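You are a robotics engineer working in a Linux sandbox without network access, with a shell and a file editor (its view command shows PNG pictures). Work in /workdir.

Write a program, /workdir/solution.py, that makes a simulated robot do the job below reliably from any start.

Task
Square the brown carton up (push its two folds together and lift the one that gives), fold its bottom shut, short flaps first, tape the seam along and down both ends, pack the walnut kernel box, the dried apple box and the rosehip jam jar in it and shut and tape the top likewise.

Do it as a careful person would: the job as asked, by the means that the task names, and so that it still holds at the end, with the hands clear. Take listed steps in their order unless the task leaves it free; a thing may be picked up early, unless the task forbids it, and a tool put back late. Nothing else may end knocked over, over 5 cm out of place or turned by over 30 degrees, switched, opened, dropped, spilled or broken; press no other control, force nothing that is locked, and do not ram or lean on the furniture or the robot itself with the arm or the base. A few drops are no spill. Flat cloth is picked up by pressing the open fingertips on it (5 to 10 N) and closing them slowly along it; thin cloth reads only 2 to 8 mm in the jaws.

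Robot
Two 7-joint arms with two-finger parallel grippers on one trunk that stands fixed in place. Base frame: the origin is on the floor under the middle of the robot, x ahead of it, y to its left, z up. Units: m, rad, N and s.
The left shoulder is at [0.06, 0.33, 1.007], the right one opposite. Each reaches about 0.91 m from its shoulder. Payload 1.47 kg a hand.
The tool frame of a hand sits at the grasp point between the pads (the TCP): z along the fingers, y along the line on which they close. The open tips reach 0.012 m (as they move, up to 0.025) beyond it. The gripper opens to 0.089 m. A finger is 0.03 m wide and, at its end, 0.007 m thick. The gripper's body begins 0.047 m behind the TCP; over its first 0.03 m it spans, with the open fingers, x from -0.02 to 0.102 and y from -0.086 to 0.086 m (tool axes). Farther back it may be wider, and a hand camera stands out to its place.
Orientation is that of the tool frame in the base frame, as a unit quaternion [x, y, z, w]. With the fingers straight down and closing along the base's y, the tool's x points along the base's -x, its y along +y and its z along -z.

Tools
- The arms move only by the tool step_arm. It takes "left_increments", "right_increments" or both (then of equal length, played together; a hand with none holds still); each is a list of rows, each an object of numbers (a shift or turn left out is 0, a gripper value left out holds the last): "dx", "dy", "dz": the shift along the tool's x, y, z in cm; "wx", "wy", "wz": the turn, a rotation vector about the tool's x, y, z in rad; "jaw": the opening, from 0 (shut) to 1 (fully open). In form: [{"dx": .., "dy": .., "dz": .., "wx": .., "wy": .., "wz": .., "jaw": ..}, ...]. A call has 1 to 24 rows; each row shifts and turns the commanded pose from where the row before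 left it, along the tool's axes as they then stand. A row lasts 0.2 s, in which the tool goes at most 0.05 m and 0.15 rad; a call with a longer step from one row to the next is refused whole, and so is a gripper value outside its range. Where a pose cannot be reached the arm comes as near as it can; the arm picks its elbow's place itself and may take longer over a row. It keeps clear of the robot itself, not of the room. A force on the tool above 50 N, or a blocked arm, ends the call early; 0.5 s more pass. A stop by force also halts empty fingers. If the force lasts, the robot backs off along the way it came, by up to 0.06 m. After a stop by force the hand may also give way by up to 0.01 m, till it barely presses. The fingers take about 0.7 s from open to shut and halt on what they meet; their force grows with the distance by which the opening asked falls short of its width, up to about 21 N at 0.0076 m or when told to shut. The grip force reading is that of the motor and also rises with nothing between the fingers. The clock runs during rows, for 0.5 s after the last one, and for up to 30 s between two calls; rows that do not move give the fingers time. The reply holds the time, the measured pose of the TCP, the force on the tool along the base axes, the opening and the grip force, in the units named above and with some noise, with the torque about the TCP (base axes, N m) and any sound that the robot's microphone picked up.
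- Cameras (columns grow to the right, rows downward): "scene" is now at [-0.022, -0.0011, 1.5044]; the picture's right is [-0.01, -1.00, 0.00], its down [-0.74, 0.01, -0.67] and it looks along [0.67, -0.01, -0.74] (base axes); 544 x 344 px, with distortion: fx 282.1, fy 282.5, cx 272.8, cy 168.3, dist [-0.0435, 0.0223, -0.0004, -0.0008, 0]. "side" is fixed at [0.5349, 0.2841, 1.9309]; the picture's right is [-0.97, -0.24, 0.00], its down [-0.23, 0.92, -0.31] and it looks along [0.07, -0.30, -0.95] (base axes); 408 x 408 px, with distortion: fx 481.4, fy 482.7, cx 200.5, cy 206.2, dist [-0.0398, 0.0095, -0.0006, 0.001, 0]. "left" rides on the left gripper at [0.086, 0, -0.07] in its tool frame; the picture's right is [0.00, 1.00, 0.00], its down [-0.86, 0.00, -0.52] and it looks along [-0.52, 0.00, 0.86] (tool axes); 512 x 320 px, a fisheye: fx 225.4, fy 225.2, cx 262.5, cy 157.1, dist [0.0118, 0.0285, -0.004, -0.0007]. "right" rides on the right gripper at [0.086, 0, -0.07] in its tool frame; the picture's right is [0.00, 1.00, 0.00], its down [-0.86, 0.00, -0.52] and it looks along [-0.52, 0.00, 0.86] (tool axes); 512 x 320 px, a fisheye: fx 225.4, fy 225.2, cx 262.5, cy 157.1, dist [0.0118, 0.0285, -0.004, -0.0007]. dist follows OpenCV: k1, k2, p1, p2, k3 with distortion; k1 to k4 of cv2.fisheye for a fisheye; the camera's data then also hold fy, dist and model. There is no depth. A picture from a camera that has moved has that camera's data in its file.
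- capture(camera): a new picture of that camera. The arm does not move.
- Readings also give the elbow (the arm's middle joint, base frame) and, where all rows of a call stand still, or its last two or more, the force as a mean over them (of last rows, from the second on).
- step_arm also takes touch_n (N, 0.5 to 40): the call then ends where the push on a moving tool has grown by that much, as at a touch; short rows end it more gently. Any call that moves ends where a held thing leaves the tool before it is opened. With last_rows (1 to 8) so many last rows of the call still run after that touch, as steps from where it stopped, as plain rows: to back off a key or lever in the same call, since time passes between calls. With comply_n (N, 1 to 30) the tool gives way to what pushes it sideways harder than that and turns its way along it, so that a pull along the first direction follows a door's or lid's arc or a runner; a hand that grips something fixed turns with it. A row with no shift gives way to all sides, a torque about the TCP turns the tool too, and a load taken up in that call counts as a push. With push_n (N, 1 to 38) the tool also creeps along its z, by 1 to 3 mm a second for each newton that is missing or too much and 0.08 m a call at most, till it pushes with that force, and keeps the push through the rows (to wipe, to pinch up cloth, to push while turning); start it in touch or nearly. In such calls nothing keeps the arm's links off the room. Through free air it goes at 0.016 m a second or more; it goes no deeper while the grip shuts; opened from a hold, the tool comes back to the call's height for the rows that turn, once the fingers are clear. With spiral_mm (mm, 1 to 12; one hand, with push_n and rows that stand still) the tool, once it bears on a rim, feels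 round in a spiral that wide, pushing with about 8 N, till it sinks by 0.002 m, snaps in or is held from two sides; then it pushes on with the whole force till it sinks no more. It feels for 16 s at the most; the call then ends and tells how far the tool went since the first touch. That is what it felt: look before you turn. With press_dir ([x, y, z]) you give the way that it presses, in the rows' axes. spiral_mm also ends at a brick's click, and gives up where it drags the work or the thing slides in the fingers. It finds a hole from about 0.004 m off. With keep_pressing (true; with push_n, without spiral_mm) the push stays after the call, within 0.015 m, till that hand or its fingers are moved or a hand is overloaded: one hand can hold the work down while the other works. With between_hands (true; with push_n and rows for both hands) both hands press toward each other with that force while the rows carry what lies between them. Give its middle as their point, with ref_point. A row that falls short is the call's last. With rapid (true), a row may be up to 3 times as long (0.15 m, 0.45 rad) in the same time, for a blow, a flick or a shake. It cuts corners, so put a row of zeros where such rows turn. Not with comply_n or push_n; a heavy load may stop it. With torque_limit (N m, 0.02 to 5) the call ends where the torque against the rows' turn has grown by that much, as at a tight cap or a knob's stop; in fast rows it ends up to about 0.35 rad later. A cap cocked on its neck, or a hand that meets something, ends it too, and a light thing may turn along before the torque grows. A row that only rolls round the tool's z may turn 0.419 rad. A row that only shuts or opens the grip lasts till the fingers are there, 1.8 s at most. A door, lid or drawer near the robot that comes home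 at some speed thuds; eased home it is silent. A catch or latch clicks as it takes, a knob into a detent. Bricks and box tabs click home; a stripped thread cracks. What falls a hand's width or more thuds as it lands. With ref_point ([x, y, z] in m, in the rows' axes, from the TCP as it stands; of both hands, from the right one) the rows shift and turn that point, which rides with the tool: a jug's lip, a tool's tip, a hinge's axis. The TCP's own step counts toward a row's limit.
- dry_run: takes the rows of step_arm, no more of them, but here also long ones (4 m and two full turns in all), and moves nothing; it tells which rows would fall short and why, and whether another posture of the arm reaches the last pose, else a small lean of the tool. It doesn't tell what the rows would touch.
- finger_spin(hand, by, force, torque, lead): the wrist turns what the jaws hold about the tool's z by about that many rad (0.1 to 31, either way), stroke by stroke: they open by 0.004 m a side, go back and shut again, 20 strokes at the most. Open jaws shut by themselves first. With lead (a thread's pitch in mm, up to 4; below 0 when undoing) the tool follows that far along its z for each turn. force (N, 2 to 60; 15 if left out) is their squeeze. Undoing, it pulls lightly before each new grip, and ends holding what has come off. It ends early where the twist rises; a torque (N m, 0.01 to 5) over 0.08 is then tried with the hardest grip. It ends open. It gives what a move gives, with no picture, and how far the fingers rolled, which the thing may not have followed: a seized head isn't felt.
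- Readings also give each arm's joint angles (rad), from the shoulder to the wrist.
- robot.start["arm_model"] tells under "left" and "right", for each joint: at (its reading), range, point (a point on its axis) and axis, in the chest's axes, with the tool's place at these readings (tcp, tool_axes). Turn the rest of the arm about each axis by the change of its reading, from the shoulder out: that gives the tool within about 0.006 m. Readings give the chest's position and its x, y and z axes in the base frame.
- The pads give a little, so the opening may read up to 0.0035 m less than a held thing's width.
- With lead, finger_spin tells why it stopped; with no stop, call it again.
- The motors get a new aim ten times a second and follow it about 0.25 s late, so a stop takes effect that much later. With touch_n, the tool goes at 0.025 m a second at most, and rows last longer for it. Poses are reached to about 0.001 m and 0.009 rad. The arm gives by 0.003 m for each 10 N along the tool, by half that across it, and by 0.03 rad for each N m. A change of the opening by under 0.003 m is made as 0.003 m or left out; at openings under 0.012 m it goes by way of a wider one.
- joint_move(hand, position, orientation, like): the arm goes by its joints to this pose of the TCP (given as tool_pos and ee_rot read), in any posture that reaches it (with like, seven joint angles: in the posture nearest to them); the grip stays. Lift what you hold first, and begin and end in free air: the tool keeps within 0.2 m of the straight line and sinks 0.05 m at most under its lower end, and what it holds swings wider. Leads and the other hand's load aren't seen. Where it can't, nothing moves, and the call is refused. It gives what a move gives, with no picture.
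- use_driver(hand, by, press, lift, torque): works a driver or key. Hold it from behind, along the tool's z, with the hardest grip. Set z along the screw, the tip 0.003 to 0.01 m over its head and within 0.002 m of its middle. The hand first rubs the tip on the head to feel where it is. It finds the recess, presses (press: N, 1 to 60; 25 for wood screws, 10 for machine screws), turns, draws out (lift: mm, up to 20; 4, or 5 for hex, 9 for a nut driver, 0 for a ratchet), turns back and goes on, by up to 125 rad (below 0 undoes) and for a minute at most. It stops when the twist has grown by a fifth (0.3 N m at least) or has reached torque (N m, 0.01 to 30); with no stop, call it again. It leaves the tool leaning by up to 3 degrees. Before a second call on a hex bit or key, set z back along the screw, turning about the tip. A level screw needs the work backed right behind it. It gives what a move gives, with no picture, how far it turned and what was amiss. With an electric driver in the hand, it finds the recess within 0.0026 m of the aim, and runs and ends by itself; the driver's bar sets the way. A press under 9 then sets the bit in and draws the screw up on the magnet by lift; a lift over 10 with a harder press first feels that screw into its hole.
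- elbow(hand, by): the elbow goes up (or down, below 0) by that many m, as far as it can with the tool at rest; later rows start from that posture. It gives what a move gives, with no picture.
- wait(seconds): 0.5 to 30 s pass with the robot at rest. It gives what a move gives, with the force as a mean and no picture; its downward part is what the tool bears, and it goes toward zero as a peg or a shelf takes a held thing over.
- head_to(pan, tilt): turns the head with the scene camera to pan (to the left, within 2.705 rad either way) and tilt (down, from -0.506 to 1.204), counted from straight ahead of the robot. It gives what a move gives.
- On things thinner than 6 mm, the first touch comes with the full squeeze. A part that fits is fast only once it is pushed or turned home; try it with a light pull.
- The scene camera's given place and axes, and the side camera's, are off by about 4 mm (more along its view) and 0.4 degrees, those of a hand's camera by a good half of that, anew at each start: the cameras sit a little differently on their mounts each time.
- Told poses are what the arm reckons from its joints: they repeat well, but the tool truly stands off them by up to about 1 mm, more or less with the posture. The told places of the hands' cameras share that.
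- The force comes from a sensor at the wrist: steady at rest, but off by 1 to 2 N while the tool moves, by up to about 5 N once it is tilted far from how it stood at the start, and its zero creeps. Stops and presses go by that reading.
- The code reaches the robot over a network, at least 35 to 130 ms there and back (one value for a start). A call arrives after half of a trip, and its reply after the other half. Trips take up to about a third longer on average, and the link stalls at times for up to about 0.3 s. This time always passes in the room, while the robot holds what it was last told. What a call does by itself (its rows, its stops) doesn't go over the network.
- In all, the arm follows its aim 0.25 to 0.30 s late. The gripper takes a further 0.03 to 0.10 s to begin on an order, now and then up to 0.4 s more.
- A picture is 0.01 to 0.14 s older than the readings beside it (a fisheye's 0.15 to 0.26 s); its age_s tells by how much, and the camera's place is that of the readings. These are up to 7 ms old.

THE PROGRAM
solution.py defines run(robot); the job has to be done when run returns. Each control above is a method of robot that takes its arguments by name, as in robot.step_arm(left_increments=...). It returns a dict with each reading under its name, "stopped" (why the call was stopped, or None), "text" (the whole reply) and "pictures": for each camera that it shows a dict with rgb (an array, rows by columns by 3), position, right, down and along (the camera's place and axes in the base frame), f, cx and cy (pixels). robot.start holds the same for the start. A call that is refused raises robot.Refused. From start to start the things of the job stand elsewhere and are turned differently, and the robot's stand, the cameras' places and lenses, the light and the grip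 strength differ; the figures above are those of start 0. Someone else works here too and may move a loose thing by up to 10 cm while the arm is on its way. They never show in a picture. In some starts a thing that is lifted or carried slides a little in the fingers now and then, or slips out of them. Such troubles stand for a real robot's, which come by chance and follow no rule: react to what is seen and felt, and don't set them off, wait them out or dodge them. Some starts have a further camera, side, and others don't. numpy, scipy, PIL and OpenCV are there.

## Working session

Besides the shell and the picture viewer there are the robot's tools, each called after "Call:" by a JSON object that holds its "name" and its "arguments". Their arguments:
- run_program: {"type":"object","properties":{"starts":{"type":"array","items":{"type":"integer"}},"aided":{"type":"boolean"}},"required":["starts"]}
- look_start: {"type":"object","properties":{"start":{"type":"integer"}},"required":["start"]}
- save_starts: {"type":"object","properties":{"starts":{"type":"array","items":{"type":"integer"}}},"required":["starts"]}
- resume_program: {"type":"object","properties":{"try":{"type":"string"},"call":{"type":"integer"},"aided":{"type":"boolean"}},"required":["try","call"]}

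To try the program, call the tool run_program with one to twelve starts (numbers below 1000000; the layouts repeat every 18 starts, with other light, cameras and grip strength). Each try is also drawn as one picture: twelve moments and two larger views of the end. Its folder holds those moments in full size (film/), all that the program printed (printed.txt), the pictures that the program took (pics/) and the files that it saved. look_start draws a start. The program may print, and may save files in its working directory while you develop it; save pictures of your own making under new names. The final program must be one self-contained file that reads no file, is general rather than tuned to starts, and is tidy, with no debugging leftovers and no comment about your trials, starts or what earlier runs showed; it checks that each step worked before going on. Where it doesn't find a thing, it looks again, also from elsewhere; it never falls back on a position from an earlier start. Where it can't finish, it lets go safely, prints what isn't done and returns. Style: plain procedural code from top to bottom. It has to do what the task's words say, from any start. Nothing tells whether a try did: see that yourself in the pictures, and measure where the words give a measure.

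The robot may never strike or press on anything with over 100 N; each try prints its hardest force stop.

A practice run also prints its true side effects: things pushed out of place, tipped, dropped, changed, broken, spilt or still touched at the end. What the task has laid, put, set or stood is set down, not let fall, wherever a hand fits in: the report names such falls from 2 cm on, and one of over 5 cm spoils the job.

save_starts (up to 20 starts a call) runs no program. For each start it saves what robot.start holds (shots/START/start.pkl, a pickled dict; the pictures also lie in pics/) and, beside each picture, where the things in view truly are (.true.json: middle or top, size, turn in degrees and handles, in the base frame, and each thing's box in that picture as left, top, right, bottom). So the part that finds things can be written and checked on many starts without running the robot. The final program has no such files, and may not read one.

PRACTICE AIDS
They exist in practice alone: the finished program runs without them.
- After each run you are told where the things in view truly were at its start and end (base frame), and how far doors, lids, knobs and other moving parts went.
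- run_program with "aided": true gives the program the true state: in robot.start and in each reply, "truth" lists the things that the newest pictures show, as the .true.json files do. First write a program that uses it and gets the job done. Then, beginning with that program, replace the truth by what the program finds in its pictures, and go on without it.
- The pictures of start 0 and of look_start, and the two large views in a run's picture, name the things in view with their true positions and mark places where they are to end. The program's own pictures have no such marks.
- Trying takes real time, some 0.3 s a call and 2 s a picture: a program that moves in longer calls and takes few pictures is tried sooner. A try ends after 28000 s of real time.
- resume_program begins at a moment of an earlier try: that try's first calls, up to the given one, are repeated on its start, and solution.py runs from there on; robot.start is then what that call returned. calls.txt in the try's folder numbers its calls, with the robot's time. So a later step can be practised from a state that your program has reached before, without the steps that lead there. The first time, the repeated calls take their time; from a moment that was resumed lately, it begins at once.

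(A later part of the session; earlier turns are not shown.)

```bash
cd /workdir; sed -n 330,700p src/c_job.py
```

```text
        rolls = rest == 'upside down' and part == 1 and not lean
        if rolls:
            ways = [way + rolled_over(way[-1], goal) for way in ways]
        ways = [way + [backed(way[-1], 0.06)] for way in ways]
        if plan('right', ways)[0] > 0.2:
            break
    note('fetch', rest, part, lean)
    way = ways[enter('right', *ways)]
    go('right', way[1], jaw=0.055)
    if rest == 'flat':
        confirm(GUN, gun_shape(), 'right')
    go('right', way[2], step=0.015)
    take('right', GUN, 0.018, 0.044)
    go('right', way[3:-1], step=0.015, swing=0.09, rest=1)
    grip('right', 0.06)
    heading += wrap(goal - heading) * part
    seen[GUN] = spot + TOE[2] * Z - GUN_MIDDLE * pointing(heading) - 0.08 * rolls * axes(heading)[1], heading
    go('right', way[-1], step=0.008)
    rise('right', 1.04)


def tip_gun_over(rest):
    """Tips the tape gun, which stands on edge, on to its plate with the fingertips against its roll."""
    handle, heading = seen[GUN]
    (ahead, aside), (roll, pitch, _) = axes(heading), TOPPLED[rest]
    point = np.r_[handle[:2], TABLE + 0.088] + (turn(Y, -pitch) @ turn(X, roll) @ (HUB * (1, -1, -1)))[0] * ahead
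    outward = heading_of(point - arms['right']['points'][1])
    for lean in (0, 20, 40):
        pose = placed(point, tool(pointing(outward, 90 - lean), pointing(outward)))
        way = [shifted(pose, left * aside + up * Z)
               for left, up in ((0.075, 0.16), (0.075, 0), (0.04, 0), (0.003, 0.015), (-0.04, 0.015), (-0.03, 0.1))]
        if plan('right', [way])[0] > 0.2:
            break
    enter('right', way)
    grip('right', 0)
    go('right', way[1], step=0.02)
    go('right', way[2:], step=0.008)
    seen[GUN] = handle - 0.06 * aside, heading
    rise('right', 1.04)


def take_gun():
    """Takes the tape gun by its handle once it lies flat, and notes how it shows in the hand's camera when it sits right."""
    for _ in range(8):
        rest = find_gun()
        way = raising(*seen[GUN])
        way = over_gun(way[0]) + way + lifting()
        if rest == 'flat' and plan('right', [way])[0] > 0.2:
            break
        borrowed.setdefault('place', seen[GUN])
        has_room = np.linalg.norm((seen[GUN][0] + GUN_MIDDLE * pointing(seen[GUN][1]) - RIGHTING_SPOT)[:2]) < 0.05
        if rest == 'handle up' or rest == 'on edge' and has_room:
            tip_gun_over(rest)
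        else:
            fetch_gun(rest)
    else:
        raise GiveUp('the tape gun cannot be got at')
    enter('right', way)
    go('right', way[1], jaw=0.045)
    place = confirm(GUN, gun_shape(), 'right')
    go('right', raising(*place)[0], step=0.02)
    take('right', GUN, 0.018, 0.026)
    borrowed.setdefault('place', place)
    borrowed['seat'] = gun_in_hand()


def gun_seat(most_slide):
    """Where the roller is from the grasp point, and by what angle the fingers lean against the gun."""
    slide, tilt = gun_in_hand()
    slide, tilt = (slide - borrowed['seat'][0]) * (1, 0, 1), LYING_TILT + tilt - borrowed['seat'][1]
    if np.linalg.norm(slide) > most_slide or not -9 < tilt - GUN_TILT < 11:
        raise GiveUp('the tape gun does not sit right in the hand')
    return ROLLER + slide, tilt


def lay_gun_back():
    """Brings the tape gun back to where it lay, from the hand or from where it has slipped to."""
    if not borrowed:
        return
    handle, heading = borrowed['place']
    if 'right' in laden:
        hanging = raising(handle, heading)[-1]
        over = shifted(hanging, max(0.09, aim['right'][0][2] - hanging[0][2]) * Z)
        swing_to('right', solve('right', over, TAPING_POSTURE, 60, 42)[0])
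        go('right', shifted(hanging, 0.09 * Z), rest=1)
        feel('right', -0.105 * Z, 3)
        quiet('felt', aim['right'][0][2] - hanging[0][2])
        way = raising(handle, heading, (aim['right'][0][2] - hanging[0][2] + 0.003) / sin(62))[::-1]
    else:
        take_gun()
        way = raising(*seen[GUN])[:2] + [tipped(GUN_SPOT, h, 2) for h in np.linspace(wrap(seen[GUN][1]), heading, 6)] \
            + raising(handle, heading)[1::-1]
    go('right', way, step=0.02, swing=0.1, rest=2)
    quiet('laid', force_on('right'))
    grip('right', 0.045)
    shift('right', 0.15 * Z)
    seen[GUN] = handle, heading
    confirm(GUN, gun_shape(), 'right')


def rolling(top, heading, roller, tilt, along, height, facing, slope, force):
    """The pose that presses the roller on the carton's outline with a force.

    The outline faces 0 on the right wall, 90 on top and 180 on the left wall. The slope is that of the handle.
    """
    ex, ey = axes(heading)
    normal = Z * sin(facing) - ey * cos(facing)
    position, rotation = placed(top + along * ey + height * Z + ROLLER_RADIUS * normal,
                                tool(ex, -ey * cos(slope) - Z * sin(slope)), roller)
    lever = unit(rotation @ roller)
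    lengthwise = lever * (lever @ normal)
    return position - force * (0.0007 * lengthwise + 0.0022 * (normal - lengthwise)), rotation @ turn(Y, tilt)


def hold_down(top, heading):
    """Presses the left fingertips on the shut carton, beside the tape gun's way."""
    aside = steadying(top, heading)
    go('left', shifted(aside, 0.012 * Z), step=0.02, jaw=0)
    zero = steady_force('left')
    go('left', shifted(aside, -0.008 * Z), step=0.005, rest=3)
    if not press('left', -Z, 15, zero):
        raise GiveUp('the carton is not held down')


def tape_seam(top, heading):
    """Rolls the tape up the right wall, along the seam and down the left wall, and cuts it. Tells the gun's way out."""
    ey = axes(heading)[1]
    end, face, tail = LENGTH / 2 + 0.002, 0.002, -0.057
    top, level, roller, tilt = top.copy(), top[2], ROLLER, GUN_TILT

    def poses(*places):
        return [rolling(top, heading, roller, tilt, *place) for place in places]

    def bear(place, step=0.006):
        """Rolls to a place and sets the push there. A push that twists the gun in the jaws is as hard as it can be."""
        normal = Z * sin(place[2]) - ey * cos(place[2])
        for leeway in np.linspace(0.15, 0.32, 7):
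            go('right', poses(place), step=step, rest=3)
            missing = place[4] - (force_on('right') - zero) @ normal
            quiet('bear', place, force_on('right') - zero, reading('right', 'width'))
            if abs(missing) < leeway * place[4] or 0 < missing and reading('right', 'width') > width + 0.0015:
                return
            top[:] -= normal * np.clip(0.0012 * missing * (0.5 if place[2] == 90 else 1), -0.004, 0.004)
        raise GiveUp('the roller does not bear on the carton')

    def slid():
        """Whether the gun has slid since it was last looked at. If so, its new seat counts from now on."""
        nonlocal roller, tilt
        seat = gun_seat(0.04)
        if np.linalg.norm(seat[0] - roller) < 0.005:
            return False
        roller, tilt = seat
        return True

    entry, start = (-end - 0.07, tail + 0.02, 0, 104, 0), (-end - 0.02, tail, 0, 114, 0)
    go('right', poses(entry), step=0.03)
    swing_to('right', solve('right', poses(entry)[0], TAPING_POSTURE, 60, 42)[0])
    roller, tilt = gun_seat(0.014)
    go('right', poses(start), step=0.02, rest=3)
    zero, width = steady_force('right'), reading('right', 'width')
    heard.clear()
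    for push in (5.5, 6.5):
        for height in (tail, -0.036, -0.015):
            bear((-end, height, 0, 114, push))
        if 'rip' in heard:
            break
        go('right', poses((-end - 0.02, -0.015, 0, 114, 0), start), step=0.01)
    else:
        raise GiveUp('the tape did not take hold')
    if slid():
        bear((-end, -0.015, 0, 114, 5.5))
    go('right', poses((-end, -0.003, 10, 112, 4), (-end, face, 30, 98, 1.5), (-end, face + 0.004, 55, 85, 0),
                      (-0.098, face + 0.007, 90, 80, 0), (-0.093, face + 0.005, 90, 80, 0)), step=0.003, swing=0.06, rest=2)
    quiet('corner', force_on('right') - zero, reading('right', 'width'))
    for along, slope in ((-0.092, 80), (-0.045, 85), (-0.005, 90)):
        bear((along, face, 90, slope, 9), 0.008)
    shift('left', 0.025 * Z, step=0.02)
    go('left', shifted(steadying(top, heading), 0.015 * Z + 0.02 * ey), step=0.02, jaw=0)
    hold_down(top, heading)
    for along, slope in ((0.04, 80), (0.085, 60)):
        bear((along, face, 90, slope, 8), 0.008)
    if slid():
        top[2] = level
        bear((0.085, face, 90, 60, 8))
    go('right', poses((end, face, 90, 55, 6.5), (end + 0.004, face, 125, 48, 4), (end + 0.006, face, 160, 38, 2),
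                      (end + 0.008, -0.004, 180, 32, 0), (end + 0.012, -0.012, 180, 32, 0)), step=0.005, rest=4)
    quiet('corner', force_on('right') - zero, reading('right', 'width'))
    zero = force_on('right')
    heard.clear()
    for height in (-0.012, -0.035, tail):
        bear((end, height, 180, 32, 5.5))
    go('right', poses((end + 0.008, tail, 180, 32, 0)), step=0.006)
    cutting = (0.014, 44), (0.03, 60), (0.06, 70), (0.105, 70)
    go('right', poses(*[(end + away, tail, 180, slope, 0) for away, slope in cutting]), step=0.012, rest=1)
    go('left', [shifted(aim['left'], 0.04 * Z), shifted(aim['left'], 0.13 * Z + 0.15 * Y)])
    return poses((end + 0.06, 0.03, 180, 75, 0), (end - 0.02, 0.05, 180, 75, 0))


def well_taped(height):
    """Looks whether the tape lies along the seam and down both ends."""
    top, heading = top_of(height)
    ex, ey = axes(heading)
    enter('right', [(top - 0.11 * ey + 0.09 * Z, tool(-Z + 0.2 * X, -ey))])
    go('right', aim['right'], jaw=FULL_JAW, rest=3)
    enter('left', [(top + 0.2 * ey + 0.06 * Z, tool(pointing(heading - 90, 15), Z))])
    go('left', aim['left'], jaw=FULL_JAW, rest=3)
    pictures = look(*HANDS)
    sight(CARTON, taped_shape(height), pictures, 0.03)
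    top, heading = top_of(height)
    ex, ey = axes(heading)
    spots = vec((0.01, 0), (0.045, 0), (0.08, 0), (0.102, 0.014), (0.102, 0.024), (0.102, 0.034))
    return all(taped(picture, top + spots @ vec(outward, -Z), ex) for picture, outward in zip(pictures, (ey, -ey)))


def hold_again(height):
    aside = steadying(*top_of(height))
    enter('left', [shifted(aside, 0.1 * Z + 0.08 * Y), aside])
    sight(CARTON, taped_shape(height), look('left'))
    hold_down(*top_of(height))


def run_tape(height, again):
    if 'right' in laden:
        lay_gun_back()
    take_gun()
    go('right', raising(*seen[GUN]) + lifting(), step=0.02, swing=0.1)
    gun_seat(0.014)
    sight(CARTON, taped_shape(height) if again else standing_shape(height, (90, 90, 90, 90)), look('left'), 0.03)
    return tape_seam(*top_of(height))


def tape(height):
    """Tapes the seam that the left hand holds shut, and once more if the tape has a gap."""
    for again in (False, True, True):
        way_out = attempt(['right'], run_tape, height, again)
        try:
            go('right', way_out)
        except GiveUp:
            withdraw('right')
        attempt(['right'], lay_gun_back)
        borrowed.clear()
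        if attempt(HANDS, well_taped, height):
            return
        print('Taping again, because the tape has a gap.')
        rise('right')
        attempt(['left'], hold_again, height)
    raise GiveUp('the tape does not lie along the seam and down both ends')


# ---------------------------------------------------------------- turning the carton over

def turn_over():
    """Takes the carton between the hands by its ends and rolls it over on the right fingertips, on to the work spot."""
    place, heading = seen[CARTON]
    depth, opening = 0.05, 0.07
    start, high, end = place + (BOTTOM_UP - depth) * Z, SPOT + 0.165 * Z, SPOT + (depth - 0.002) * Z

    def left(middle, heading, away, angle):
        ey = axes(heading)[1]
        return placed(middle + (LENGTH / 2 + away) * ey, tool(-ey, turn(ey, angle) @ Z), tip_reach(opening) * Z)

    def right(middle, heading, away, down):
        ey = axes(heading)[1]
        return placed(middle - (LENGTH / 2 + away) * ey, tool(pointing(heading, down) + 0.565 * ey, -ey), TIP - 0.015 * X)

    squeeze = -0.0005
    ways = [[left(start + 0.15 * Z, heading, 0.04, way)] + [left(start, heading, away, way) for away in (0.025, squeeze)]
            + [left(high, SPOT_HEADING, squeeze, way * part) for part in (1, 0.75, 0.5, 0.25, 0)]
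            + [left(end, SPOT_HEADING, squeeze, 0)] for way in (180, -180)]
    lefts = ways[enter('left', *ways)]
    ways = [[right(start + 0.13 * Z - 0.05 * axes(heading)[0], heading, 0.025, down), right(start, heading, 0.025, down),
             right(start, heading, squeeze, down)] + [right(high, SPOT_HEADING, squeeze, down)] * 5
            + [right(end, SPOT_HEADING, squeeze, down)] for down in (47, 33)]
    rights = ways[enter('right', *ways)]
    move(lefts[1], rights[1], left_jaw=opening, right_jaw=0, rest=3)
    confirm(CARTON, taped_shape(BOTTOM_UP), *HANDS)
    zero = force_on('right')
    move(lefts[2], rights[2], step=0.005, rest=3)
    quiet('squeeze', force_on('right') - zero)
    ey = axes(heading)[1]
    for _ in range(5):
        missing = 5 + (force_on('right') - zero) @ ey
        if missing < 1:
            break
        rights = [shifted(pose, 0.001 * missing * ey) for pose in rights]
        go('right', rights[2], step=0.003, rest=3)
        quiet('squeeze', force_on('right') - zero)
    else:
        raise GiveUp('the carton is not between the hands')
    laden.update(left=CARTON, right=CARTON)
    move(lefts[3:8], rights[3:8], step=0.015, swing=0.1)
    move(lefts[8], rights[8], step=0.012, rest=2)
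    laden.clear()
    ey = axes(SPOT_HEADING)[1]
    move(shifted(lefts[8], 0.02 * ey), shifted(rights[8], -0.03 * ey), step=0.01)
    move(shifted(lefts[8], 0.03 * ey + 0.22 * Z), shifted(rights[8], -0.03 * ey - 0.06 * axes(SPOT_HEADING)[0] + 0.2 * Z))
    seen[CARTON] = SPOT, SPOT_HEADING
    if not sight(CARTON, standing_shape(UPRIGHT), look(*HANDS)):
        raise GiveUp('the carton does not stand upright')


# ---------------------------------------------------------------- packing

def splaying(top, heading, angle):
    """The pose in which the right hand has the edge of the near long flap between its fingers."""
    ex, ey = axes(heading)
    outward = ex * sin(angle) + Z * cos(angle)
    return top - WIDTH / 2 * ex + 0.062 * outward - 0.045 * ey, tool(-outward, -ey)


def hold_open(top, heading):
    """Takes the near long flap, slides the carton toward the left arm and bends that flap outward for good.

    Meanwhile the left hand keeps the carton from tipping by the far flap.
    """
    ex, ey = axes(heading)
    pinch, slid = splaying(top, heading, 0), top + PACKING_SLIDE * ey
    bending = [shifted(splaying(slid, heading, angle), -0.002 * Z) for angle in np.linspace(0, SPLAY_MOST, 10)]
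    stays = [(slid + WIDTH / 2 * ex + 0.05 * ey + 0.064 * Z, tool(-Z - 0.2 * ey, side * ey)) for side in (1, -1)]
    stay = stays[enter('left', *[[shifted(stay, 0.12 * Z + 0.03 * ey), stay] for stay in stays])]
    enter('right', [shifted(pinch, 0.12 * Z), pinch] + bending)
    move(aim['left'], shifted(pinch, 0.045 * Z), left_jaw=0.045, right_jaw=0.04, rest=1)
    confirm(CARTON, standing_shape(UPRIGHT), *HANDS)
    go('right', pinch, step=0.015)
    take('right', CARTON, 0.002, 0.007)
    go('right', shifted(splaying(slid, heading, 0), 0.001 * Z), step=0.01)
    go('left', [shifted(stay, 0.05 * Z), stay], step=0.02)
    take('left', CARTON, 0.002, 0.007)
    go('right', bending, step=0.008, swing=0.08, rest=2)
    go('right', shifted(splaying(slid, heading, SPLAY), -0.003 * Z), step=0.008, swing=0.08, rest=2)
    grip('left', 0.03)
    shift('left', 0.12 * Z)
    seen[CARTON] = slid - UPRIGHT * Z, heading
    confirm(CARTON, standing_shape(UPRIGHT, (SPLAY, 0, 0, 0)), 'left')
    return slid, heading


def let_flap_go(top, heading):
    """Eases the flap back to where it rests, slides the carton back and lets go."""
    ey = axes(heading)[1]
    go('right', splaying(top, heading, SPLAY_REST), step=0.01, swing=0.06)
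    shift('right', -PACKING_SLIDE * ey, step=0.008, rest=2)
    seen[CARTON] = top - UPRIGHT * Z - PACKING_SLIDE * ey, heading
    grip('right', 0.03)
    go('right', backed(aim['right'], 0.06), step=0.02)
    rise('right')


def inside(along, height, opening):
    """The pose of the left hand with its fingertips at a height over the carton's bottom."""
    floor, heading = top_of(FLOOR)
    ex, ey = axes(heading)
    point = floor + along * ey - 0.004 * ex
    lean = np.clip((np.linalg.norm((point - arms['left']['points'][1])[:2]) - 0.682) / 0.31, 0, 0.5)
    return placed(point + height * Z, tool(-Z * np.sqrt(1 - lean ** 2) - ey * lean, -ex), tip_reach(opening) * Z)


def way_in(along, height, opening):
    over = shifted(inside(along, 0.23, opening), 0.04 * axes(seen[CARTON][1])[1])
    return [over, inside(along, 0.12, opening), inside(along, height, opening)]


def pinches(name, place, heading, most_lean):
    """Ways down to one of the goods for the left hand, as nearly upright as the arm allows; none if it is too far off."""
    outward = place - arms['left']['points'][1]
    headings = [heading] if GOODS[name][0] > GOODS[name][1] else heading_of(outward) + vec(0, 45, -45)
    for pitch, roll, skew in ((0, 0, 0), (0, 6, 0), (7, 6, 0), (14, 0, 0), (14, 10, 0), (14, 12, 12), (22, 12, 12)):
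        ways = []
        for heading in headings:
            off = wrap(heading_of(outward) - heading, 180)
            ahead, aside = axes(heading_of(outward) - off + np.clip(off, -skew, skew))
```

```bash
cd /workdir; cat src/b_see.py
```

```text
# ---------------------------------------------------------------- pictures

def project(picture, points):
    """The pixels at which points show."""
    x, y, z = [(points - picture['position']) @ picture[axis] for axis in ('right', 'down', 'along')]
    k = picture['dist']
    if picture['model'] == 'fisheye':
        across = np.hypot(x, y) + 1e-9
        angle = np.arctan2(across, z)
        scale = angle * np.polyval([k[3], k[2], k[1], k[0], 1], angle ** 2) / across
    else:
        z = np.maximum(z, 1e-3)
        scale = np.polyval([k[1], k[0], 1], (x * x + y * y) / (z * z)) / z
    return np.stack([picture['cx'] + picture['f'] * x * scale, picture['cy'] + picture['fy'] * y * scale], -1)


def edge_maps(log):
    """For each of twelve directions, how clearly a step of colour or a thin line runs that way through each pixel.

    Card and wood differ mostly in tint, so that counts most.
    """
    colours = log @ np.array([[2, 2, 2], [-17, 30, -13], [5, 0, -5]], np.float32).T
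    columns, rows = np.meshgrid(np.arange(-9, 10), np.arange(-9, 10))
    maps = []
    for angle in range(0, 180, 15):
        along, across = columns * cos(angle) + rows * sin(angle), (rows * cos(angle) - columns * sin(angle)) / 1.5
        bell = np.exp(-(along / 4) ** 2 / 2 - across ** 2 / 2)
        step, line = across * bell, (across ** 2 - np.average(across ** 2, weights=bell)) * bell
        maps.append(np.sqrt(sum((cv2.filter2D(colours, -1, 2 * kernel / np.abs(kernel).sum()) ** 2).sum(-1)
                                for kernel in (step, 1.3 * line))))
    maps = np.dstack(maps)
    nearby = cv2.blur(cv2.dilate(maps.max(-1), np.ones((7, 7))), (7, 7))
    return (maps - maps.mean(-1, keepdims=True)) / (0.6 + 0.6 * nearby[..., None])


def clear_view(picture, pose, width):
    """Which pixels of a hand's camera are not taken up by its fingers, its body or the lens's rim."""
    clear = np.zeros(picture['rgb'].shape[:2], np.uint8)
    cv2.circle(clear, (round(picture['cx']), round(picture['cy'])), round(1.1 * picture['f']), 1, -1)
    end = tip_reach(width)
    for side in (1, -1):
        for near, far, inner, outer, half in ((end - 0.04, end, width / 2, width / 2 + 0.011, 0.015),
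                                              (-0.045, end - 0.04, width / 2, 0.03 + 0.5 * width, 0.018),
                                              (-0.07, -0.047, 0, 0.05 + 0.42 * width, 0.022)):
            corners = vec(*[(x, side * y, z) for x in (-half, half) for y in (inner, outer) for z in (near, far)])
            pixels = project(picture, pose[0] + corners @ pose[1].T)
            cv2.fillConvexPoly(clear, cv2.convexHull(np.round(pixels).astype(np.int32)), 0)
    return cv2.erode(clear, np.ones((9, 9))).astype(np.float32)


def prepared(picture, clear):
    """Adds the picture's edges and, for each of the known colours, how well each pixel matches it."""
    rgb = picture['rgb'].astype(np.float32)
    log = np.log(rgb + 0.05 * np.median(rgb) + 1)
    hue = cv2.GaussianBlur(log[..., :2] - log[..., 1:], (0, 0), 0.7)
    paint = np.dstack([np.exp(-(((hue - colour[:2]) / colour[2:]) ** 2).sum(-1) / 2) for colour in COLOURS.values()])
    clear = clear[..., None]
    return dict(picture, clear=clear, edges=edge_maps(log) * clear, paint=paint.astype(np.float32) * clear)


def look(*cameras):
    """Fresh pictures from these cameras."""
    hands = {camera: aim[camera] for camera in cameras if camera in HANDS}
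    if hands:
        move(**hands, rest=1)
    pictures = []
    for camera in cameras:
        picture = call('capture', camera=camera)['pictures'][camera]
        pictures.append(prepared(picture, clear_view(picture, pose_of(camera), reading(camera, 'width'))
                                 if camera in HANDS else np.ones(picture['rgb'].shape[:2], np.float32)))
    return pictures


def sample(maps, pixels, layers):
    """The values of a stack of maps at pixels, each from its own layer; 0 outside the picture."""
    height, width, depth = maps.shape
    corner = np.floor(pixels).astype(int)
    part = pixels - corner
    within = (corner >= 0).all(-1) & (corner < (width - 1, height - 1)).all(-1)
    index = np.where(within, (corner[..., 1] * width + corner[..., 0]) * depth + layers, 0)
    upper, lower = [maps.take(index + row) * (1 - part[..., 0]) + maps.take(index + row + depth) * part[..., 0]
                    for row in (0, width * depth)]
    return within * (upper * (1 - part[..., 1]) + lower * part[..., 1])


# ---------------------------------------------------------------- shapes

def pieces(start, end):
    count = max(1, round(np.linalg.norm(end - start) / 0.012))
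    points = np.linspace(start, end, count + 1)
    return list(zip(points[:-1], points[1:]))


def ring(middle, radius, count):
    around = np.linspace(0, 360, count + 1)
    return middle + radius * np.stack([cos(around), sin(around), 0 * around], -1)


def circle(middle, radius, count=24):
    points = ring(middle, radius, count)
    return list(zip(points[:-1], points[1:]))


def outline(panel):
    corner, a, b = panel
    return pieces(corner, corner + a) + pieces(corner + b, corner + a + b) \
        + pieces(corner, corner + b) + pieces(corner + a, corner + a + b)


def block(low, high):
    """The top and the four sides of a block, each as a corner and two sides."""
    x, y, z = np.diag(high - low)
    return [(low + z, x, y), (low, x, z), (low + y, x, z), (low, y, z), (low + x, y, z)]


def shape(panels, lines, spots=(), unlike=()):
    """A thing in its own frame: panels that hide what is behind them, short pieces of its edges,
    spots that have a colour and spots beside it that have not."""
    return dict(panels=np.reshape(panels, (-1, 3, 3)), lines=np.reshape(lines, (-1, 2, 3)),
                spots=np.reshape([spot[0] for spot in [*spots, *unlike]], (-1, 3)),
                colours=np.array([list(COLOURS).index(spot[1]) for spot in [*spots, *unlike]], int),
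                signs=np.r_[np.ones(len(spots)), -np.ones(len(unlike))])


def carton_panels(angle, upper, lower):
    """The walls and flaps of the upright carton, from the middle of its walls.

    The angle is that between two walls; upper holds the inward angles of the near, far, left and right flap.
    """
    span = WALL_SPAN * (X * sin(angle) - Y * cos(angle)) + 0.005 * X
    near_right = -span / 2 - (LENGTH + 0.002) / 2 * Y - HEIGHT / 2 * Z
    length = (LENGTH + 0.002) * Y
    walls = [(near_right, length), (near_right + span + length, -length),
             (near_right + length, span), (near_right + span, -span)]
    panels = []
    for i, ((corner, side), bend) in enumerate(zip(walls, upper)):
        inward, gap, inset = np.cross(unit(side), Z), 0.003 * unit(side), 0.004 * Z * (i > 1)
        panels += [(corner + inset, side, HEIGHT * Z - 2 * inset),
                   (corner + HEIGHT * Z - inset + gap, side - 2 * gap, FLAP * (Z * cos(bend) + inward * sin(bend)))]
        if lower:
            panels.append((corner + inset + gap, side - 2 * gap, -FLAP * Z))
    return np.array(panels)


def edges_of(panels):
    return [piece for panel in panels for piece in outline(panel)]


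def standing_shape(height, flaps=(0, 0, 0, 0)):
    """The carton on the table with its upper creases at this height. What lies deep inside is too dark to count."""
    panels = carton_panels(87, flaps, height > HEIGHT + FLAP / 2)
    panels[:, 0] += (height - HEIGHT / 2) * Z
    dark = vec(0.004 - WIDTH / 2, 0.002 - LENGTH / 2, height - 0.012), (WIDTH - 0.008) * X, (LENGTH - 0.004) * Y
    return shape([*panels, dark], edges_of(panels))


def taped_shape(height):
    """The shut carton without its seam, which the tape hides."""
    thing = standing_shape(height, (90, 90, 90, 90))
    return dict(thing, lines=thing['lines'][np.abs(thing['lines'][..., 0]).max(1) > 0.015])


def lying_shape(angle):
    """The carton lying on a long wall, from the middle of that wall."""
    panels = carton_panels(angle, (0, 0, 0, 0), True) @ turn(Y, -90).T
    panels[:, 0] += (WALL_SPAN * (Z * sin(angle) - Y * cos(angle)) + 0.009 * Z) / 2
    return shape(panels, edges_of(panels))


def good_shape(name, size=None):
    length, width, height = size or GOODS[name]
    if length == width:
        lid = [(point, 'gold') for radius in (0.009, 0.02) for point in ring(height * Z, radius, 8)[1:]]
        jam = [(point, 'jam') for point in ring(0.03 * Z, width / 2, 8)[1:]]
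        return shape(block(vec(-0.017, -0.017, 0), vec(0.017, 0.017, height - 0.002)), circle((height - 0.001) * Z, 0.025),
                     lid + jam, [(point, 'gold') for point in ring(0.055 * Z, 0.042, 18)[1:]])
    colour = 'green' if 'walnut' in name else 'red'
    panels = block(vec(-length / 2, -width / 2, 0), vec(length / 2, width / 2, height))
    rim = [(vec(x * (length / 2 - 0.004), y * (width / 2 - 0.004), height), colour)
           for x in (-1, -0.5, 0, 0.5, 1) for y in (-1, 0, 1) if abs(x) == 1 or y]
    sides = [(corner + i * a + j * b, colour) for corner, a, b in panels[1:] for i in (0.15, 0.85) for j in (0.15, 0.85)]
    return shape(panels, edges_of(panels), rim + sides)


def gun_shape():
    """The tape gun as it lies, from its grasp point."""
    hub, handle = HUB * (1, -1, -1), block(vec(-0.105, -0.011, -0.016), vec(0.021, 0.011, 0.012))[0]
    return shape([], circle(hub, HUB_RADIUS) + circle(hub, ROLL_RADIUS) + outline(handle),
                 [(point, 'blue') for point in ring(hub, 0.026, 8)[1:]]
                 + [(point, 'orange') for point in ring(hub, 0.046, 8)[1:]]
                 + [(vec(x, 0, 0.012), 'blue') for x in np.linspace(-0.095, 0.01, 12)])


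def toppled_shape(roll, pitch, height):
    """The tape gun when it has rolled over, with its head raised by a pitch and its grasp point at a height."""
    faces = [HUB * (1, -1, -1) - depth * Z for depth in (0, 0.05)]
    handle = block(vec(-0.105, -0.011, -0.016), vec(0.021, 0.011, 0.012))
    handle.append((handle[0][0] - 0.028 * Z, *handle[0][1:]))
    core = block(faces[1] - vec(0.037, 0.037, -0.002), faces[0] + vec(0.037, 0.037, -0.002))
    plate = vec(0.005, -0.03, -0.03), 0.18 * X, 0.055 * Y
    paint = [(face, radius, colour) for face in faces for radius, colour in ((0.026, 'blue'), (0.046, 'orange'))] \
        + [(faces[0] - depth * Z, ROLL_RADIUS, 'orange') for depth in (0.012, 0.038)]
    thing = shape(handle + core + [plate],
                  edges_of(handle) + [piece for face in faces for radius in (HUB_RADIUS, ROLL_RADIUS)
                                      for piece in circle(face, radius)],
                  [(point, colour) for middle, radius, colour in paint for point in ring(middle, radius, 14)[1:]]
                  + [(corner + part * a + b / 2, 'blue') for corner, a, b in handle if a[0]
                     for part in np.linspace(0.08, 0.8, 12)])
    rotation, lift = turn(Y, -pitch) @ turn(X, roll), (height - TOE[2]) * Z
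    return dict(thing, panels=thing['panels'] @ rotation.T + np.outer((1, 0, 0), lift),
                lines=thing['lines'] @ rotation.T + lift, spots=thing['spots'] @ rotation.T + lift)


# ---------------------------------------------------------------- finding things

def unhidden(points, panels, eye):
    """Which points no panel hides from an eye."""
    clear = np.ones(len(points), bool)
    for corner, a, b in panels:
        basis = np.linalg.inv(np.column_stack([a, b, unit(np.cross(a, b))]))
        origin, ends = basis @ (eye - corner), (points - corner) @ basis.T
        through = (origin[2] * ends[:, 2] < 0) & (np.abs(ends[:, 2]) > 0.001)
        hits = origin + (ends - origin) * (origin[2] / (origin[2] - ends[:, 2] + 1e-12))[:, None]
        clear &= ~(through & (hits[:, :2] > 0).all(1) & (hits[:, :2] < 1).all(1))
    return clear


def search(score, start, spans, steps, rounds):
    """The values near start with the best score, from ever finer grids round the best ones so far.

    The score is asked for many rows of values at once, and for the number of the round.
    """
    def grid(spans, steps):
        ranges = [np.arange(-round(span / step), round(span / step) + 1) * step for span, step in zip(spans, steps)]
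        return np.stack(np.meshgrid(*ranges), -1).reshape(-1, len(start))

    steps = np.array(steps, float)
    rows = start + grid(spans, steps)
    for level in range(rounds):
        scores = np.concatenate([score(rows[i:i + 1000], level) for i in range(0, len(rows), 1000)])
        best = rows[np.argsort(-scores)[:60 // (level + 1)]]
        steps = steps / 2
        rows = np.unique((best[:, None] + grid(np.minimum(spans, steps), steps)).reshape(-1, len(start)).round(6), axis=0)
    return best[0]


def drawn(picture, lines):
    """The middles of short lines in a picture, and the numbers of their directions."""
    ends = project(picture, lines)
    way = ends[..., 1, :] - ends[..., 0, :]
    return ends.mean(-2), np.round(np.arctan2(way[..., 1], way[..., 0]) / np.radians(15)).astype(int) % 12


def visible_parts(thing, picture, pose):
    """What a picture would show of a thing in a pose: pieces of edge, none twice, and spots, their colours and weights."""
    eye = pose[1].T @ (picture['position'] - pose[0])
    lines = thing['lines'][unhidden(thing['lines'].mean(1), thing['panels'], eye)]
    middles, directions = drawn(picture, pose[0] + lines @ pose[1].T)
    same = (np.linalg.norm(middles[:, None] - middles, axis=-1) < picture['f'] / 70) \
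        & (np.abs(wrap(directions[:, None] - directions, 12)) < 2)
    kept = []
    for i in range(len(lines)):
        if not same[i, kept].any():
            kept.append(i)
    shown = unhidden(thing['spots'], thing['panels'], eye)
    signs = thing['signs'][shown]
    return lines[kept], thing['spots'][shown], thing['colours'][shown], signs / max(1, (signs > 0).sum())


def agreement(thing, pictures, poses, guess, step):
    """A function that tells how well the pictures show a thing, for rows of values that poses turns into its poses."""
    pose = [part[0] for part in poses(np.array([guess]))]
    parts = [visible_parts(thing, picture, pose) for picture in pictures]
    blurred = {}

    def score(rows, level):
        positions, rotations = poses(rows)
        total = 0
        for i, (picture, (lines, spots, colours, weights)) in enumerate(zip(pictures, parts)):
            if (i, level) not in blurred:
                distance = np.linalg.norm(pose[0] + lines.mean(1) @ pose[1].T - picture['position'], axis=1).mean()
                spread = max(0.3, 0.5 * step * picture['f'] / distance / 2 ** level)
                edges, paint = [cv2.GaussianBlur(picture[key], (0, 0), spread) for key in ('edges', 'paint')]
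                blurred[i, level] = edges * np.hypot(1, spread / 2), paint
            edges, paint = blurred[i, level]
            ends, dots = [positions[:, None] + points.reshape(-1, 3) @ rotations.transpose(0, 2, 1)
                          for points in (lines, spots)]
            total = total + sample(edges, *drawn(picture, ends.reshape(len(rows), -1, 2, 3))).sum(1) \
                + len(lines) * sample(paint, project(picture, dots), colours) @ weights
        return total

    return score


def quality(thing, pictures, pose):
    """How clearly the pictures show a thing in a pose: its edges count up to about 0.7, its colours up to 1."""
    edges, paint = np.zeros(2), np.zeros(2)
    for picture in pictures:
        lines, spots, colours, weights = visible_parts(thing, picture, pose)
        middles, directions = drawn(picture, pose[0] + lines @ pose[1].T)
        dots = project(picture, pose[0] + spots @ pose[1].T)
        edges += sample(picture['edges'], middles, directions).sum(), sample(picture['clear'], middles, 0).sum()
        paint += sample(picture['paint'], dots, colours) @ weights, sample(picture['clear'], dots, 0) @ weights.clip(0)
    return edges[0] / max(edges[1], 0.1 * len(thing['lines']), 15) + paint[0] / max(paint[1], 0.5)


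def fit(thing, pictures, place, heading, reach, swing):
    """The place and heading near these at which a thing fits the pictures best, and how well it fits there."""
    def poses(rows):
        rotations = Rotation.from_rotvec(np.outer(rows[:, 2], Z), degrees=True).as_matrix()
        return np.c_[rows[:, :2], np.full(len(rows), place[2])], rotations

    size = np.linalg.norm(thing['lines'][..., :2], axis=-1).mean()

    def refined(start, reach, swing, step):
        score = agreement(thing, pictures, poses, start, step)
        return search(score, start, (*np.broadcast_to(reach, 2), swing), (step, step, np.degrees(step / size)), 4)

    fits = []
    for scope in ((0.024, min(swing, 10), 0.008), (reach, swing, 0.012))[:1 + (np.max(reach) > 0.03)]:
        x, y, angle = refined(refined(vec(place[0], place[1], heading), *scope), 0.008, min(swing, 0.4 / size), 0.004)
        fits.append((vec(x, y, place[2]), angle, quality(thing, pictures, (vec(x, y, place[2]), turn(Z, angle)))))
    return fits[-1] if fits[-1][2] > 1.1 * fits[0][2] else fits[0]


def sight(name, thing, pictures, reach=0.12, swing=30):
    """Looks for a thing round where it was seen last. True if it shows; its place is then noted."""
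    place, heading, clarity = fit(thing, pictures, *seen[name], reach, swing * (name != JAR))
    close, far = {CARTON: (0.15, 0.2), GUN: (1.0, 0.48)}.get(name, (0.48, 0.48))
    if clarity > (close if pictures[0]['model'] == 'fisheye' else far) and place[0] > TABLE_EDGE - 0.02:
        seen[name] = place, heading
        return True
    return False


def find(name, thing, hand):
    """Looks at a thing with a hand's camera. If it does not show, searches with the head's and looks from elsewhere."""
    top = np.r_[thing['lines'].mean((0, 1))[:2], thing['lines'][..., 2].max()]
    swing = 45 if name == CARTON else 90
    for aside in (0, 0, 0.12, -0.12):
        view_from(hand, seen[name][0] + turn(Z, seen[name][1]) @ top + aside * Y, 0.36 if top[2] < 0.02 else 0.3)
        if sight(name, thing, look(hand), 0.12 + abs(aside), swing):
            return seen[name]
        park(hand)
        sight(name, thing, look('scene'), 0.3, swing)
    raise GiveUp('the %s was not found' % name)


def find_good(name):
    """Finds one of the goods likewise. If a box has come to lie on its side, its measures are changed to match."""
    length, width, height = GOODS[name]
    place, heading = find(name, good_shape(name), 'left')
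    if name != JAR:
        pictures, rolled = look('left'), (length, height, width)
        fits = [fit(good_shape(name, size), pictures, place, heading, 0.03, 20) for size in (GOODS[name], rolled)]
        quiet('sizes', name, *fits)
        if fits[1][2] > 1.15 * fits[0][2]:
            GOODS[name], seen[name] = rolled, fits[1][:2]
    return seen[name]


def find_gun():
    """Finds the tape gun likewise, and tells how it rests. That it has toppled is believed only when two looks agree."""
    shapes, sightings = dict({rest: toppled_shape(*TOPPLED[rest]) for rest in TOPPLED}, flat=gun_shape()), []

    def likeliest(pictures, reach, least):
        fits = {rest: fit(thing, pictures, *seen[GUN], reach, 180) for rest, thing in shapes.items()}
        rest = max(fits, key=lambda rest: fits[rest][2])
        note('shows', rest, *fits[rest], [f[2] for f in fits.values()])
        if fits[rest][2] < least:
            return None
        seen[GUN] = fits[rest][:2]
        return rest

    for aside in (0, 0, 0.12, -0.12, 0):
        view_from('right', seen[GUN][0] + turn(Z, seen[GUN][1]) @ vec(0.04, 0.02, 0.023) + aside * Y, 0.3)
        pictures = look('right')
        if sight(GUN, shapes['flat'], pictures, 0.22, 180):
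            return 'flat'
        rest = likeliest(pictures, 0.22, 0.75)
        if rest in TOPPLED and any(rest == was and np.linalg.norm(seen[GUN][0] - place) < 0.02 for was, place in sightings):
            return rest
        sightings.append((rest, seen[GUN][0]))
        if not rest:
            park('right')
            likeliest(look('scene'), 0.3, 0.48)
    raise GiveUp('the tape gun was not found')


def confirm(name, thing, *cameras):
    """Looks again from close by, and tells the thing's place if it is still where the hand is heading."""
    place, heading = seen[name]
    if not sight(name, thing, look(*cameras)) or np.linalg.norm(seen[name][0] - place) > 0.018 \
            or abs(seen[name][1] - heading) > 7:
        raise GiveUp('the %s is no longer where it was' % name)
    return seen[name]


def survey():
    """Takes the arms out of the way and looks over the table for everything."""
    for hand in HANDS:
        park(hand)
    call('head_to', pan=-0.2, tilt=0.85)
    pictures = look('scene')
    seen.update({CARTON: (vec(0.68, -0.2, TABLE), 0), GUN: (vec(0.68, -0.52, TABLE + 0.032), 0)})
    sight(CARTON, lying_shape(2), pictures, (0.15, 0.25), 40)
    sight(GUN, gun_shape(), pictures, (0.17, 0.25), 60)
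    for name in GOODS:
        seen[name] = vec(0.73, 0.15, BOARD), 0
        if not sight(name, good_shape(name), pictures, (0.23, 0.3), 90):
            find(name, good_shape(name), 'left')
            park('left')


def taped(picture, points, across):
    """Whether tape, which is much more orange than the card beside it, lies over all these points. Slivers do not count."""
    log = np.log(cv2.blur(picture['rgb'].astype(np.float32), (3, 3)) + 3)
    orange = cv2.morphologyEx(log[..., 0] - log[..., 2], cv2.MORPH_CLOSE, np.ones((7, 7)))[..., None]
    on, beside = [sample(orange, project(picture, vec(points + aside, points - aside)), 0)
                  for aside in (0.01 * across, 0.05 * across)]
    quiet('tape', on.min(0) - beside.mean(0))
    return (on.min(0) - beside.mean(0)).min() > 0.14


def gun_in_hand():
    """By its roll: how far the gun has slid in the fingers, in its own axes, and the tilt of the fingers against it."""
    pictures = look('right')
    position, rotation = pose_of('right')

    def tilted(angles):
        return rotation @ Rotation.from_rotvec(np.outer(-angles, Y), degrees=True).as_matrix()

    def about_grasp(rows):
        return position + np.einsum('nij,nj->ni', tilted(rows[:, 3]), HUB + rows[:, :3]), tilted(rows[:, 3])

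    def about_hub(rows):
        return position + rows[:, :3] @ rotation.T, tilted(rows[:, 3])

    rims = circle(0 * Z, HUB_RADIUS, 60) + circle(0 * Z, ROLL_RADIUS, 60)
    paint = [(point, colour) for radius, colour in ((0.031, 'blue'), (0.045, 'orange'))
             for point in ring(0 * Z, radius, 12)[1:]]
    roll = shape([], rims, paint, [(point, 'blue') for point in ring(0 * Z, 0.045, 24)[1:]])
    start = vec(0.012, 0, 0, 9)
    rough = search(agreement(roll, pictures, about_grasp, start, 0.002), start,
                   (0.028, 0.006, 0, 15), (0.002, 0.002, 1, 1.5), 3)
    start = np.r_[turn(Y, -rough[3]) @ (HUB + rough[:3]), rough[3]]
    best = search(agreement(shape([], rims), pictures, about_hub, start, 0.001), start,
                  (0.004, 0.001, 0.004, 10), (0.001, 0.001, 0.001, 2), 4)
    clarity = quality(roll, pictures, [part[0] for part in about_hub(best[None])])
    quiet('in hand', turn(Y, best[3]) @ best[:3] - HUB, best[3], clarity)
    if clarity < 0.7:
        raise GiveUp('the tape gun has slid far through the fingers')
    return turn(Y, best[3]) @ best[:3] - HUB, best[3]
```

```bash
cd /workdir; cat src/dbg.py src/t_full2.py; cat b.sh tr.sh tmp/q.py; ls runs | tail -12; cat runs/125_start110/printed.txt; sed -n 1,60p runs/125_start110/calls.txt | cut -c1-200
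```

```text
# ================================================================ DEBUG
import pickle
np.set_printoptions(precision=4, suppress=True, linewidth=200)
TR = {}
def quiet(*a): note(*a, file=open('trace.txt', 'a'))
def note(*a, file=None):
    def f(x):
        if isinstance(x, (np.ndarray, list, tuple)): return '[' + ' '.join(f(y) for y in x) + ']'
        if isinstance(x, (float, np.floating)): return ('%.4f' if abs(x) < 0.1 else '%.3f' if abs(x) < 1.3 else '%.1f') % x
        return str(x)
    print('#%d' % link.get('n', 0), *[f(x) for x in a], file=file)
_call = call
def call(name, **k):
    import traceback
    r = _call(name, **k); link['n'] = link.get('n', 0) + 1
    who = '/'.join('%s:%d' % (f.name, f.lineno) for f in traceback.extract_stack()[:-1] if f.name not in ('call', 'move', 'go', 'shift', 'run', 'swing_to', 'feel', 'grip', 'rise', 'steady_force', 'press', 'enter', '<module>') and 'solution' in f.filename)[-60:]
    known = ('time_s', 'left_', 'right_', 'chest', 'head', 'picture', 'scene', 'side', 'left', 'right:', 'truth')
    odd = [l[:170] for l in r['text'].split('\n') if l and (not l.startswith(known) or 'hand' in l[:12]) and 'heard: rip' not in l and 'heard: snap' not in l and 'allow a turn' not in l and 'as was asked' not in l]
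    if name == 'joint_move' and abs(k['like'][1]) > 0.1 and np.abs(np.array(r[k['hand'] + '_joint angles']) - k['like']).max() > 0.15: quiet('POSTURE %s for %s' % (r[k['hand'] + '_joint angles'], np.round(k['like'], 2)))
    heard = [l for l in r['text'].split('\n') if 'heard' in l]
    if heard: quiet(*heard)
    if name != 'capture':
        big = max(np.linalg.norm(r[h + '_wrist_force']) for h in HANDS)
        odd = [l for l in odd if 'stops so far' not in l]
        if odd or big > 22: note('!!', who, name, *odd, 'F', np.round(r['left_wrist_force']), np.round(r['right_wrist_force']))
        with open('trace.txt', 'a') as o:
            o.write('%d t%.0f %s | %s\n' % (link['n'], r['time_s'], who, ' | '.join('%s F%s w%.4f q%s' % (np.round(r[h + '_tool_pos'], 3).tolist(), r[h + '_wrist_force'], r[h + '_width'], np.round(r[h + '_joint angles'], 1).tolist()) for h in HANDS)))
    for t in r.get('truth', []) if name == 'capture' else []: TR[t['name']] = t
    return r
C = 'brown carton'
DATA = []
def callers():
    import traceback
    return [f.name for f in traceback.extract_stack() if 'solution' in f.filename and f.name not in ('look', 'sight', 'callers', 'run', '<module>', 'attempt', 'whole_job', '<lambda>')]
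_look = look
def look(*cams):
    TR.clear(); pics = _look(*cams)
    DATA.append(dict(tag='/'.join(callers()), n=link['n'], pics={c: {k: v for k, v in p.items() if k not in ('edges', 'paint', 'clear')} for c, p in zip(cams, pics)}, truth=dict(TR), seen=dict(seen), poses={h: pose_of(h) for h in HANDS}, widths={h: reading(h, 'width') for h in HANDS}))
    return pics
def true_place(name, thing):
    T = TR
    if name in GOODS and name in T: return np.array(T[name]['centre']), T[name]['yaw'], 180 if 'box' in name else 1e-6
    if name == GUN and 'blue tape gun' in T:
        g = T['blue tape gun']; u, v = axes(g['yaw']); return np.array(g['centre']) - 0.045 * u - 0.019 * v, g['yaw'], 360
    if name == CARTON and C in T:
        if T[C]['centre'][2] < 0.75: return np.array(T[C]['centre']), T[C]['yaw'] + 90, 180
        if C + ' back wall' in T: return (np.array(T[C]['centre']) + T[C + ' back wall']['centre']) / 2, T[C]['yaw'] + 90, 180
_fit, _sight = fit, sight
def fit(*a):
    link['fit'] = _fit(*a); return link['fit']
def sight(name, thing, *a):
    before = seen[name]; ok = _sight(name, thing, *a); f = link['fit']; t = true_place(name, thing); e = np.zeros(3)
    if t: e = np.r_[1000 * np.array(axes(f[1])) @ (f[0] - t[0]), wrap(f[1] - t[1], t[2])]
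    flaps = ' '.join('%s=%.0f' % (''.join(w[0] for w in n.split()[2:4]), t['now']) for n, t in sorted(TR.items()) if name == CARTON and ('flap' in n or 'left wall' in n) and abs(t['now']) > 2.5)
    moved = np.linalg.norm(f[0] - before[0])
    loud = not ok or (np.abs(e).max() > 9 or moved > 0.03) and 'survey' not in callers()
    (note if loud else quiet)('see' if ok else 'UNSEEN', '/'.join(callers()), name, '(%.3f %.3f %.0f) q%.2f moved %.0f' % (*f[0][:2], f[1], f[2], 1000 * moved), 'err %.0f %.0f %.1f' % tuple(e) if t else '', flaps)
    return ok
def begin(robot):
    link.update(robot=robot, reply=robot.start)
    read_arms(robot.start if 'arm_model' in robot.start else pickle.load(open('/workdir/shots/0/start.pkl', 'rb')))
    aim.update({hand: pose_of(hand) for hand in HANDS})
_run = run
def guarded(f):
    def run(robot):
        begin(robot)
        try: f(robot); note('DONE')
        except GiveUp as e: note('GIVEUP', e)
        finally: pickle.dump(DATA, open('data.pkl', 'wb'))
    return run
def resume(run, n):
    """What was seen up to call n of an earlier try."""
    D = [x for x in pickle.load(open('/workdir/runs/%s/data.pkl' % run, 'rb')) if x['n'] > n]
    seen.update(D[0]['seen'])

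_note = note
def quiet(*a):
    if a[0] in ('in hand',): link.setdefault('tilts', []).append('%.0f' % a[2])
    if a[0] == 'felt': note('tilts', *link.pop('tilts', []), *a)
    _note(*a, file=open('trace.txt', 'a'))

@guarded
def run(robot):
    _run(robot)
cd /workdir; cat src/a_core.py src/b_see.py src/c_job.py src/dbg.py src/t.py > solution.py 2>/dev/null; python3 -m py_compile solution.py
# usage: tr.sh RUN[_startN] from to [l|r|q]
f=$(ls -d /workdir/runs/$1* | head -1)/trace.txt
awk -v a=$2 -v b=$3 '{n=$1; sub("#","",n)} n+0>=a&&n+0<=b' $f | grep -v 'view_from' | { [ "$4" = q ] && cat || sed 's/ q\[[^]]*\]//g'; } | sed -E 's/, / /g; s/\b0\./\./g; s/^([0-9]+) t[0-9]+ [^|]*\/([^/]*\/[^/|]*)\|/\1 \2|/' | { case "$4" in l) cut -d'|' -f1,2;; r) cut -d'|' -f1,3;; *) cat;; esac; }
import sys,cv2; sys.path.insert(0,'/workdir/tmp')
from d import *
# q.py RUN_start H cols name...
ims=[]
for n in sys.argv[4:]:
    im=cv2.imread('/workdir/runs/%s/pics/%s.png'%(sys.argv[1],n))[...,::-1].copy(); cv2.putText(im,n,(3,16),0,0.55,(255,255,0),1); ims.append(im)
sheet(ims,int(sys.argv[3]),int(sys.argv[2]))
124_start100
124_start103
125_start105
125_start106
125_start107
125_start108
125_start109
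125_start110
125_start111
125_start112
125_start113
125_start114
Trying again, because the left fingertips did not get down beside the fold.
Trying again, because the left fingertips did not get down beside the fold.
Trying again, because the left fingertips did not get down beside the fold.
Trying again, because the left fingertips did not get down beside the fold.
Trying again, because the left fingertips did not get down beside the fold.
Stopping, because the left fingertips did not get down beside the fold. Not done: squaring the carton, standing it bottom up, shutting the bottom, taping the bottom, turning the carton over, packing the goods, shutting the top, taping the top.
1 1.0 s step_arm
2 2.5 s joint_move
3 3.9 s joint_move
4 5.6 s joint_move
5 7.0 s joint_move
6 8.0 s step_arm
7 9.4 s joint_move
8 10.8 s joint_move
9 12.2 s joint_move
10 13.7 s joint_move
11 15.9 s joint_move
12 17.2 s head_to
13 17.3 s capture
14 22.7 s joint_move
15 24.7 s joint_move
16 26.5 s step_arm
17 26.6 s capture
18 30.5 s joint_move
19 31.8 s joint_move
20 33.1 s joint_move
21 34.6 s joint_move
22 36.4 s step_arm
23 37.4 s step_arm
24 37.5 s capture
25 38.3 s capture
26 42.9 s step_arm
27 44.7 s step_arm
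28 45.8 s step_arm
29 47.8 s step_arm
30 50.4 s step_arm
31 51.6 s step_arm
32 53.4 s step_arm
33 54.8 s joint_move
34 55.8 s step_arm
35 55.8 s capture
36 59.4 s joint_move
37 61.0 s joint_move
38 62.8 s step_arm
39 63.8 s step_arm
40 63.9 s capture
41 64.7 s capture
42 69.5 s step_arm
43 71.2 s step_arm
44 72.3 s step_arm
45 73.5 s step_arm
46 75.3 s step_arm
47 76.5 s step_arm
48 78.3 s step_arm
49 79.7 s joint_move
50 80.7 s step_arm
51 80.7 s capture
52 84.4 s joint_move
53 85.9 s joint_move
54 87.7 s step_arm
55 88.7 s step_arm
56 88.7 s capture
57 89.5 s capture
58 94.6 s step_arm
59 96.4 s step_arm
60 97.4 s step_arm
```

```bash
cd /workdir; ls runs/125_start110 runs/125_start110/pics | head -60; ls runs/125_start105/pics | tr '\n' ' '
```

```text
runs/125_start110:
calls.txt
film
film.png
pics
printed.txt
solution.py

runs/125_start110/pics:
000_left.json
000_left.png
000_right.json
000_right.png
000_scene.json
000_scene.png
000_side.json
000_side.png
016_scene.json
016_scene.png
021_right.json
021_right.png
030_left.json
030_left.png
031_right.json
031_right.png
044_right.json
044_right.png
050_left.json
050_left.png
051_right.json
051_right.png
064_right.json
064_right.png
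070_left.json
070_left.png
071_right.json
071_right.png
084_right.json
084_right.png
090_left.json
090_left.png
091_right.json
091_right.png
103_right.json
103_right.png
109_left.json
109_left.png
110_right.json
110_right.png
122_right.json
122_right.png
128_left.json
128_left.png
129_right.json
129_right.png
000_left.json 000_left.png 000_right.json 000_right.png 000_scene.json 000_scene.png 000_side.json 000_side.png 017_scene.json 017_scene.png 022_right.json 022_right.png 032_left.json 032_left.png 033_right.json 033_right.png 077_left.json 077_left.png 083_left.json 083_left.png 097_left.json 097_left.png 106_left.json 106_left.png 107_right.json 107_right.png 115_left.json 115_left.png 116_right.json 116_right.png 140_left.json 140_left.png 141_right.json 141_right.png 144_right.json 144_right.png 149_right.json 149_right.png 153_right.json 153_right.png 159_right.json 159_right.png 161_left.json 161_left.png 166_right.json 166_right.png 174_right.json 174_right.png 194_right.json 194_right.png 219_right.json 219_right.png 230_left.json 230_left.png 231_right.json 231_right.png 243_left.json 243_left.png 244_right.json 244_right.png 253_left.json 253_left.png 254_right.json 254_right.png 264_left.json 264_left.png 265_right.json 265_right.png 278_left.json 278_left.png 282_left.json 282_left.png 284_left.json 284_left.png 286_left.json 286_left.png 291_left.json 291_left.png 296_left.json 296_left.png 310_left.json 310_left.png 318_left.json 318_left.png 323_left.json 323_left.png 325_left.json 325_left.png 327_left.json 327_left.png 333_left.json 333_left.png 338_left.json 338_left.png 351_left.json 351_left.png 358_left.json 358_left.png 364_left.json 364_left.png 368_left.json 368_left.png 373_left.json 373_left.png 386_left.json 386_left.png 402_left.json 402_left.png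 403_right.json 403_right.png 409_left.json 409_left.png 410_right.json 410_right.png 432_left.json 432_left.png 433_right.json 433_right.png 436_right.json 436_right.png 440_right.json 440_right.png 445_right.json 445_right.png 449_right.json 449_right.png 451_left.json 451_left.png 455_right.json 455_right.png 462_right.json 462_right.png 482_right.json 482_right.png 506_right.json 506_right.png 516_left.json 516_left.png 517_right.json 517_right.png 524_left.json 524_left.png 532_right.json 532_right.png 537_right.json 537_right.png 541_right.json 541_right.png 545_right.json 545_right.png 547_left.json 547_left.png 551_right.json 551_right.png 562_right.json 562_right.png 581_right.json 581_right.png 604_right.json 604_right.png 616_left.json 616_left.png 617_right.json 617_right.png 624_left.json 624_left.png 632_right.json 632_right.png 636_right.json 636_right.png 640_right.json 640_right.png 645_right.json 645_right.png 647_left.json 647_left.png 651_right.json 651_right.png 661_right.json 661_right.png 682_right.json 682_right.png 703_right.json 703_right.png 715_left.json 715_left.png 716_right.json 716_right.png 723_left.json 723_left.png 
```

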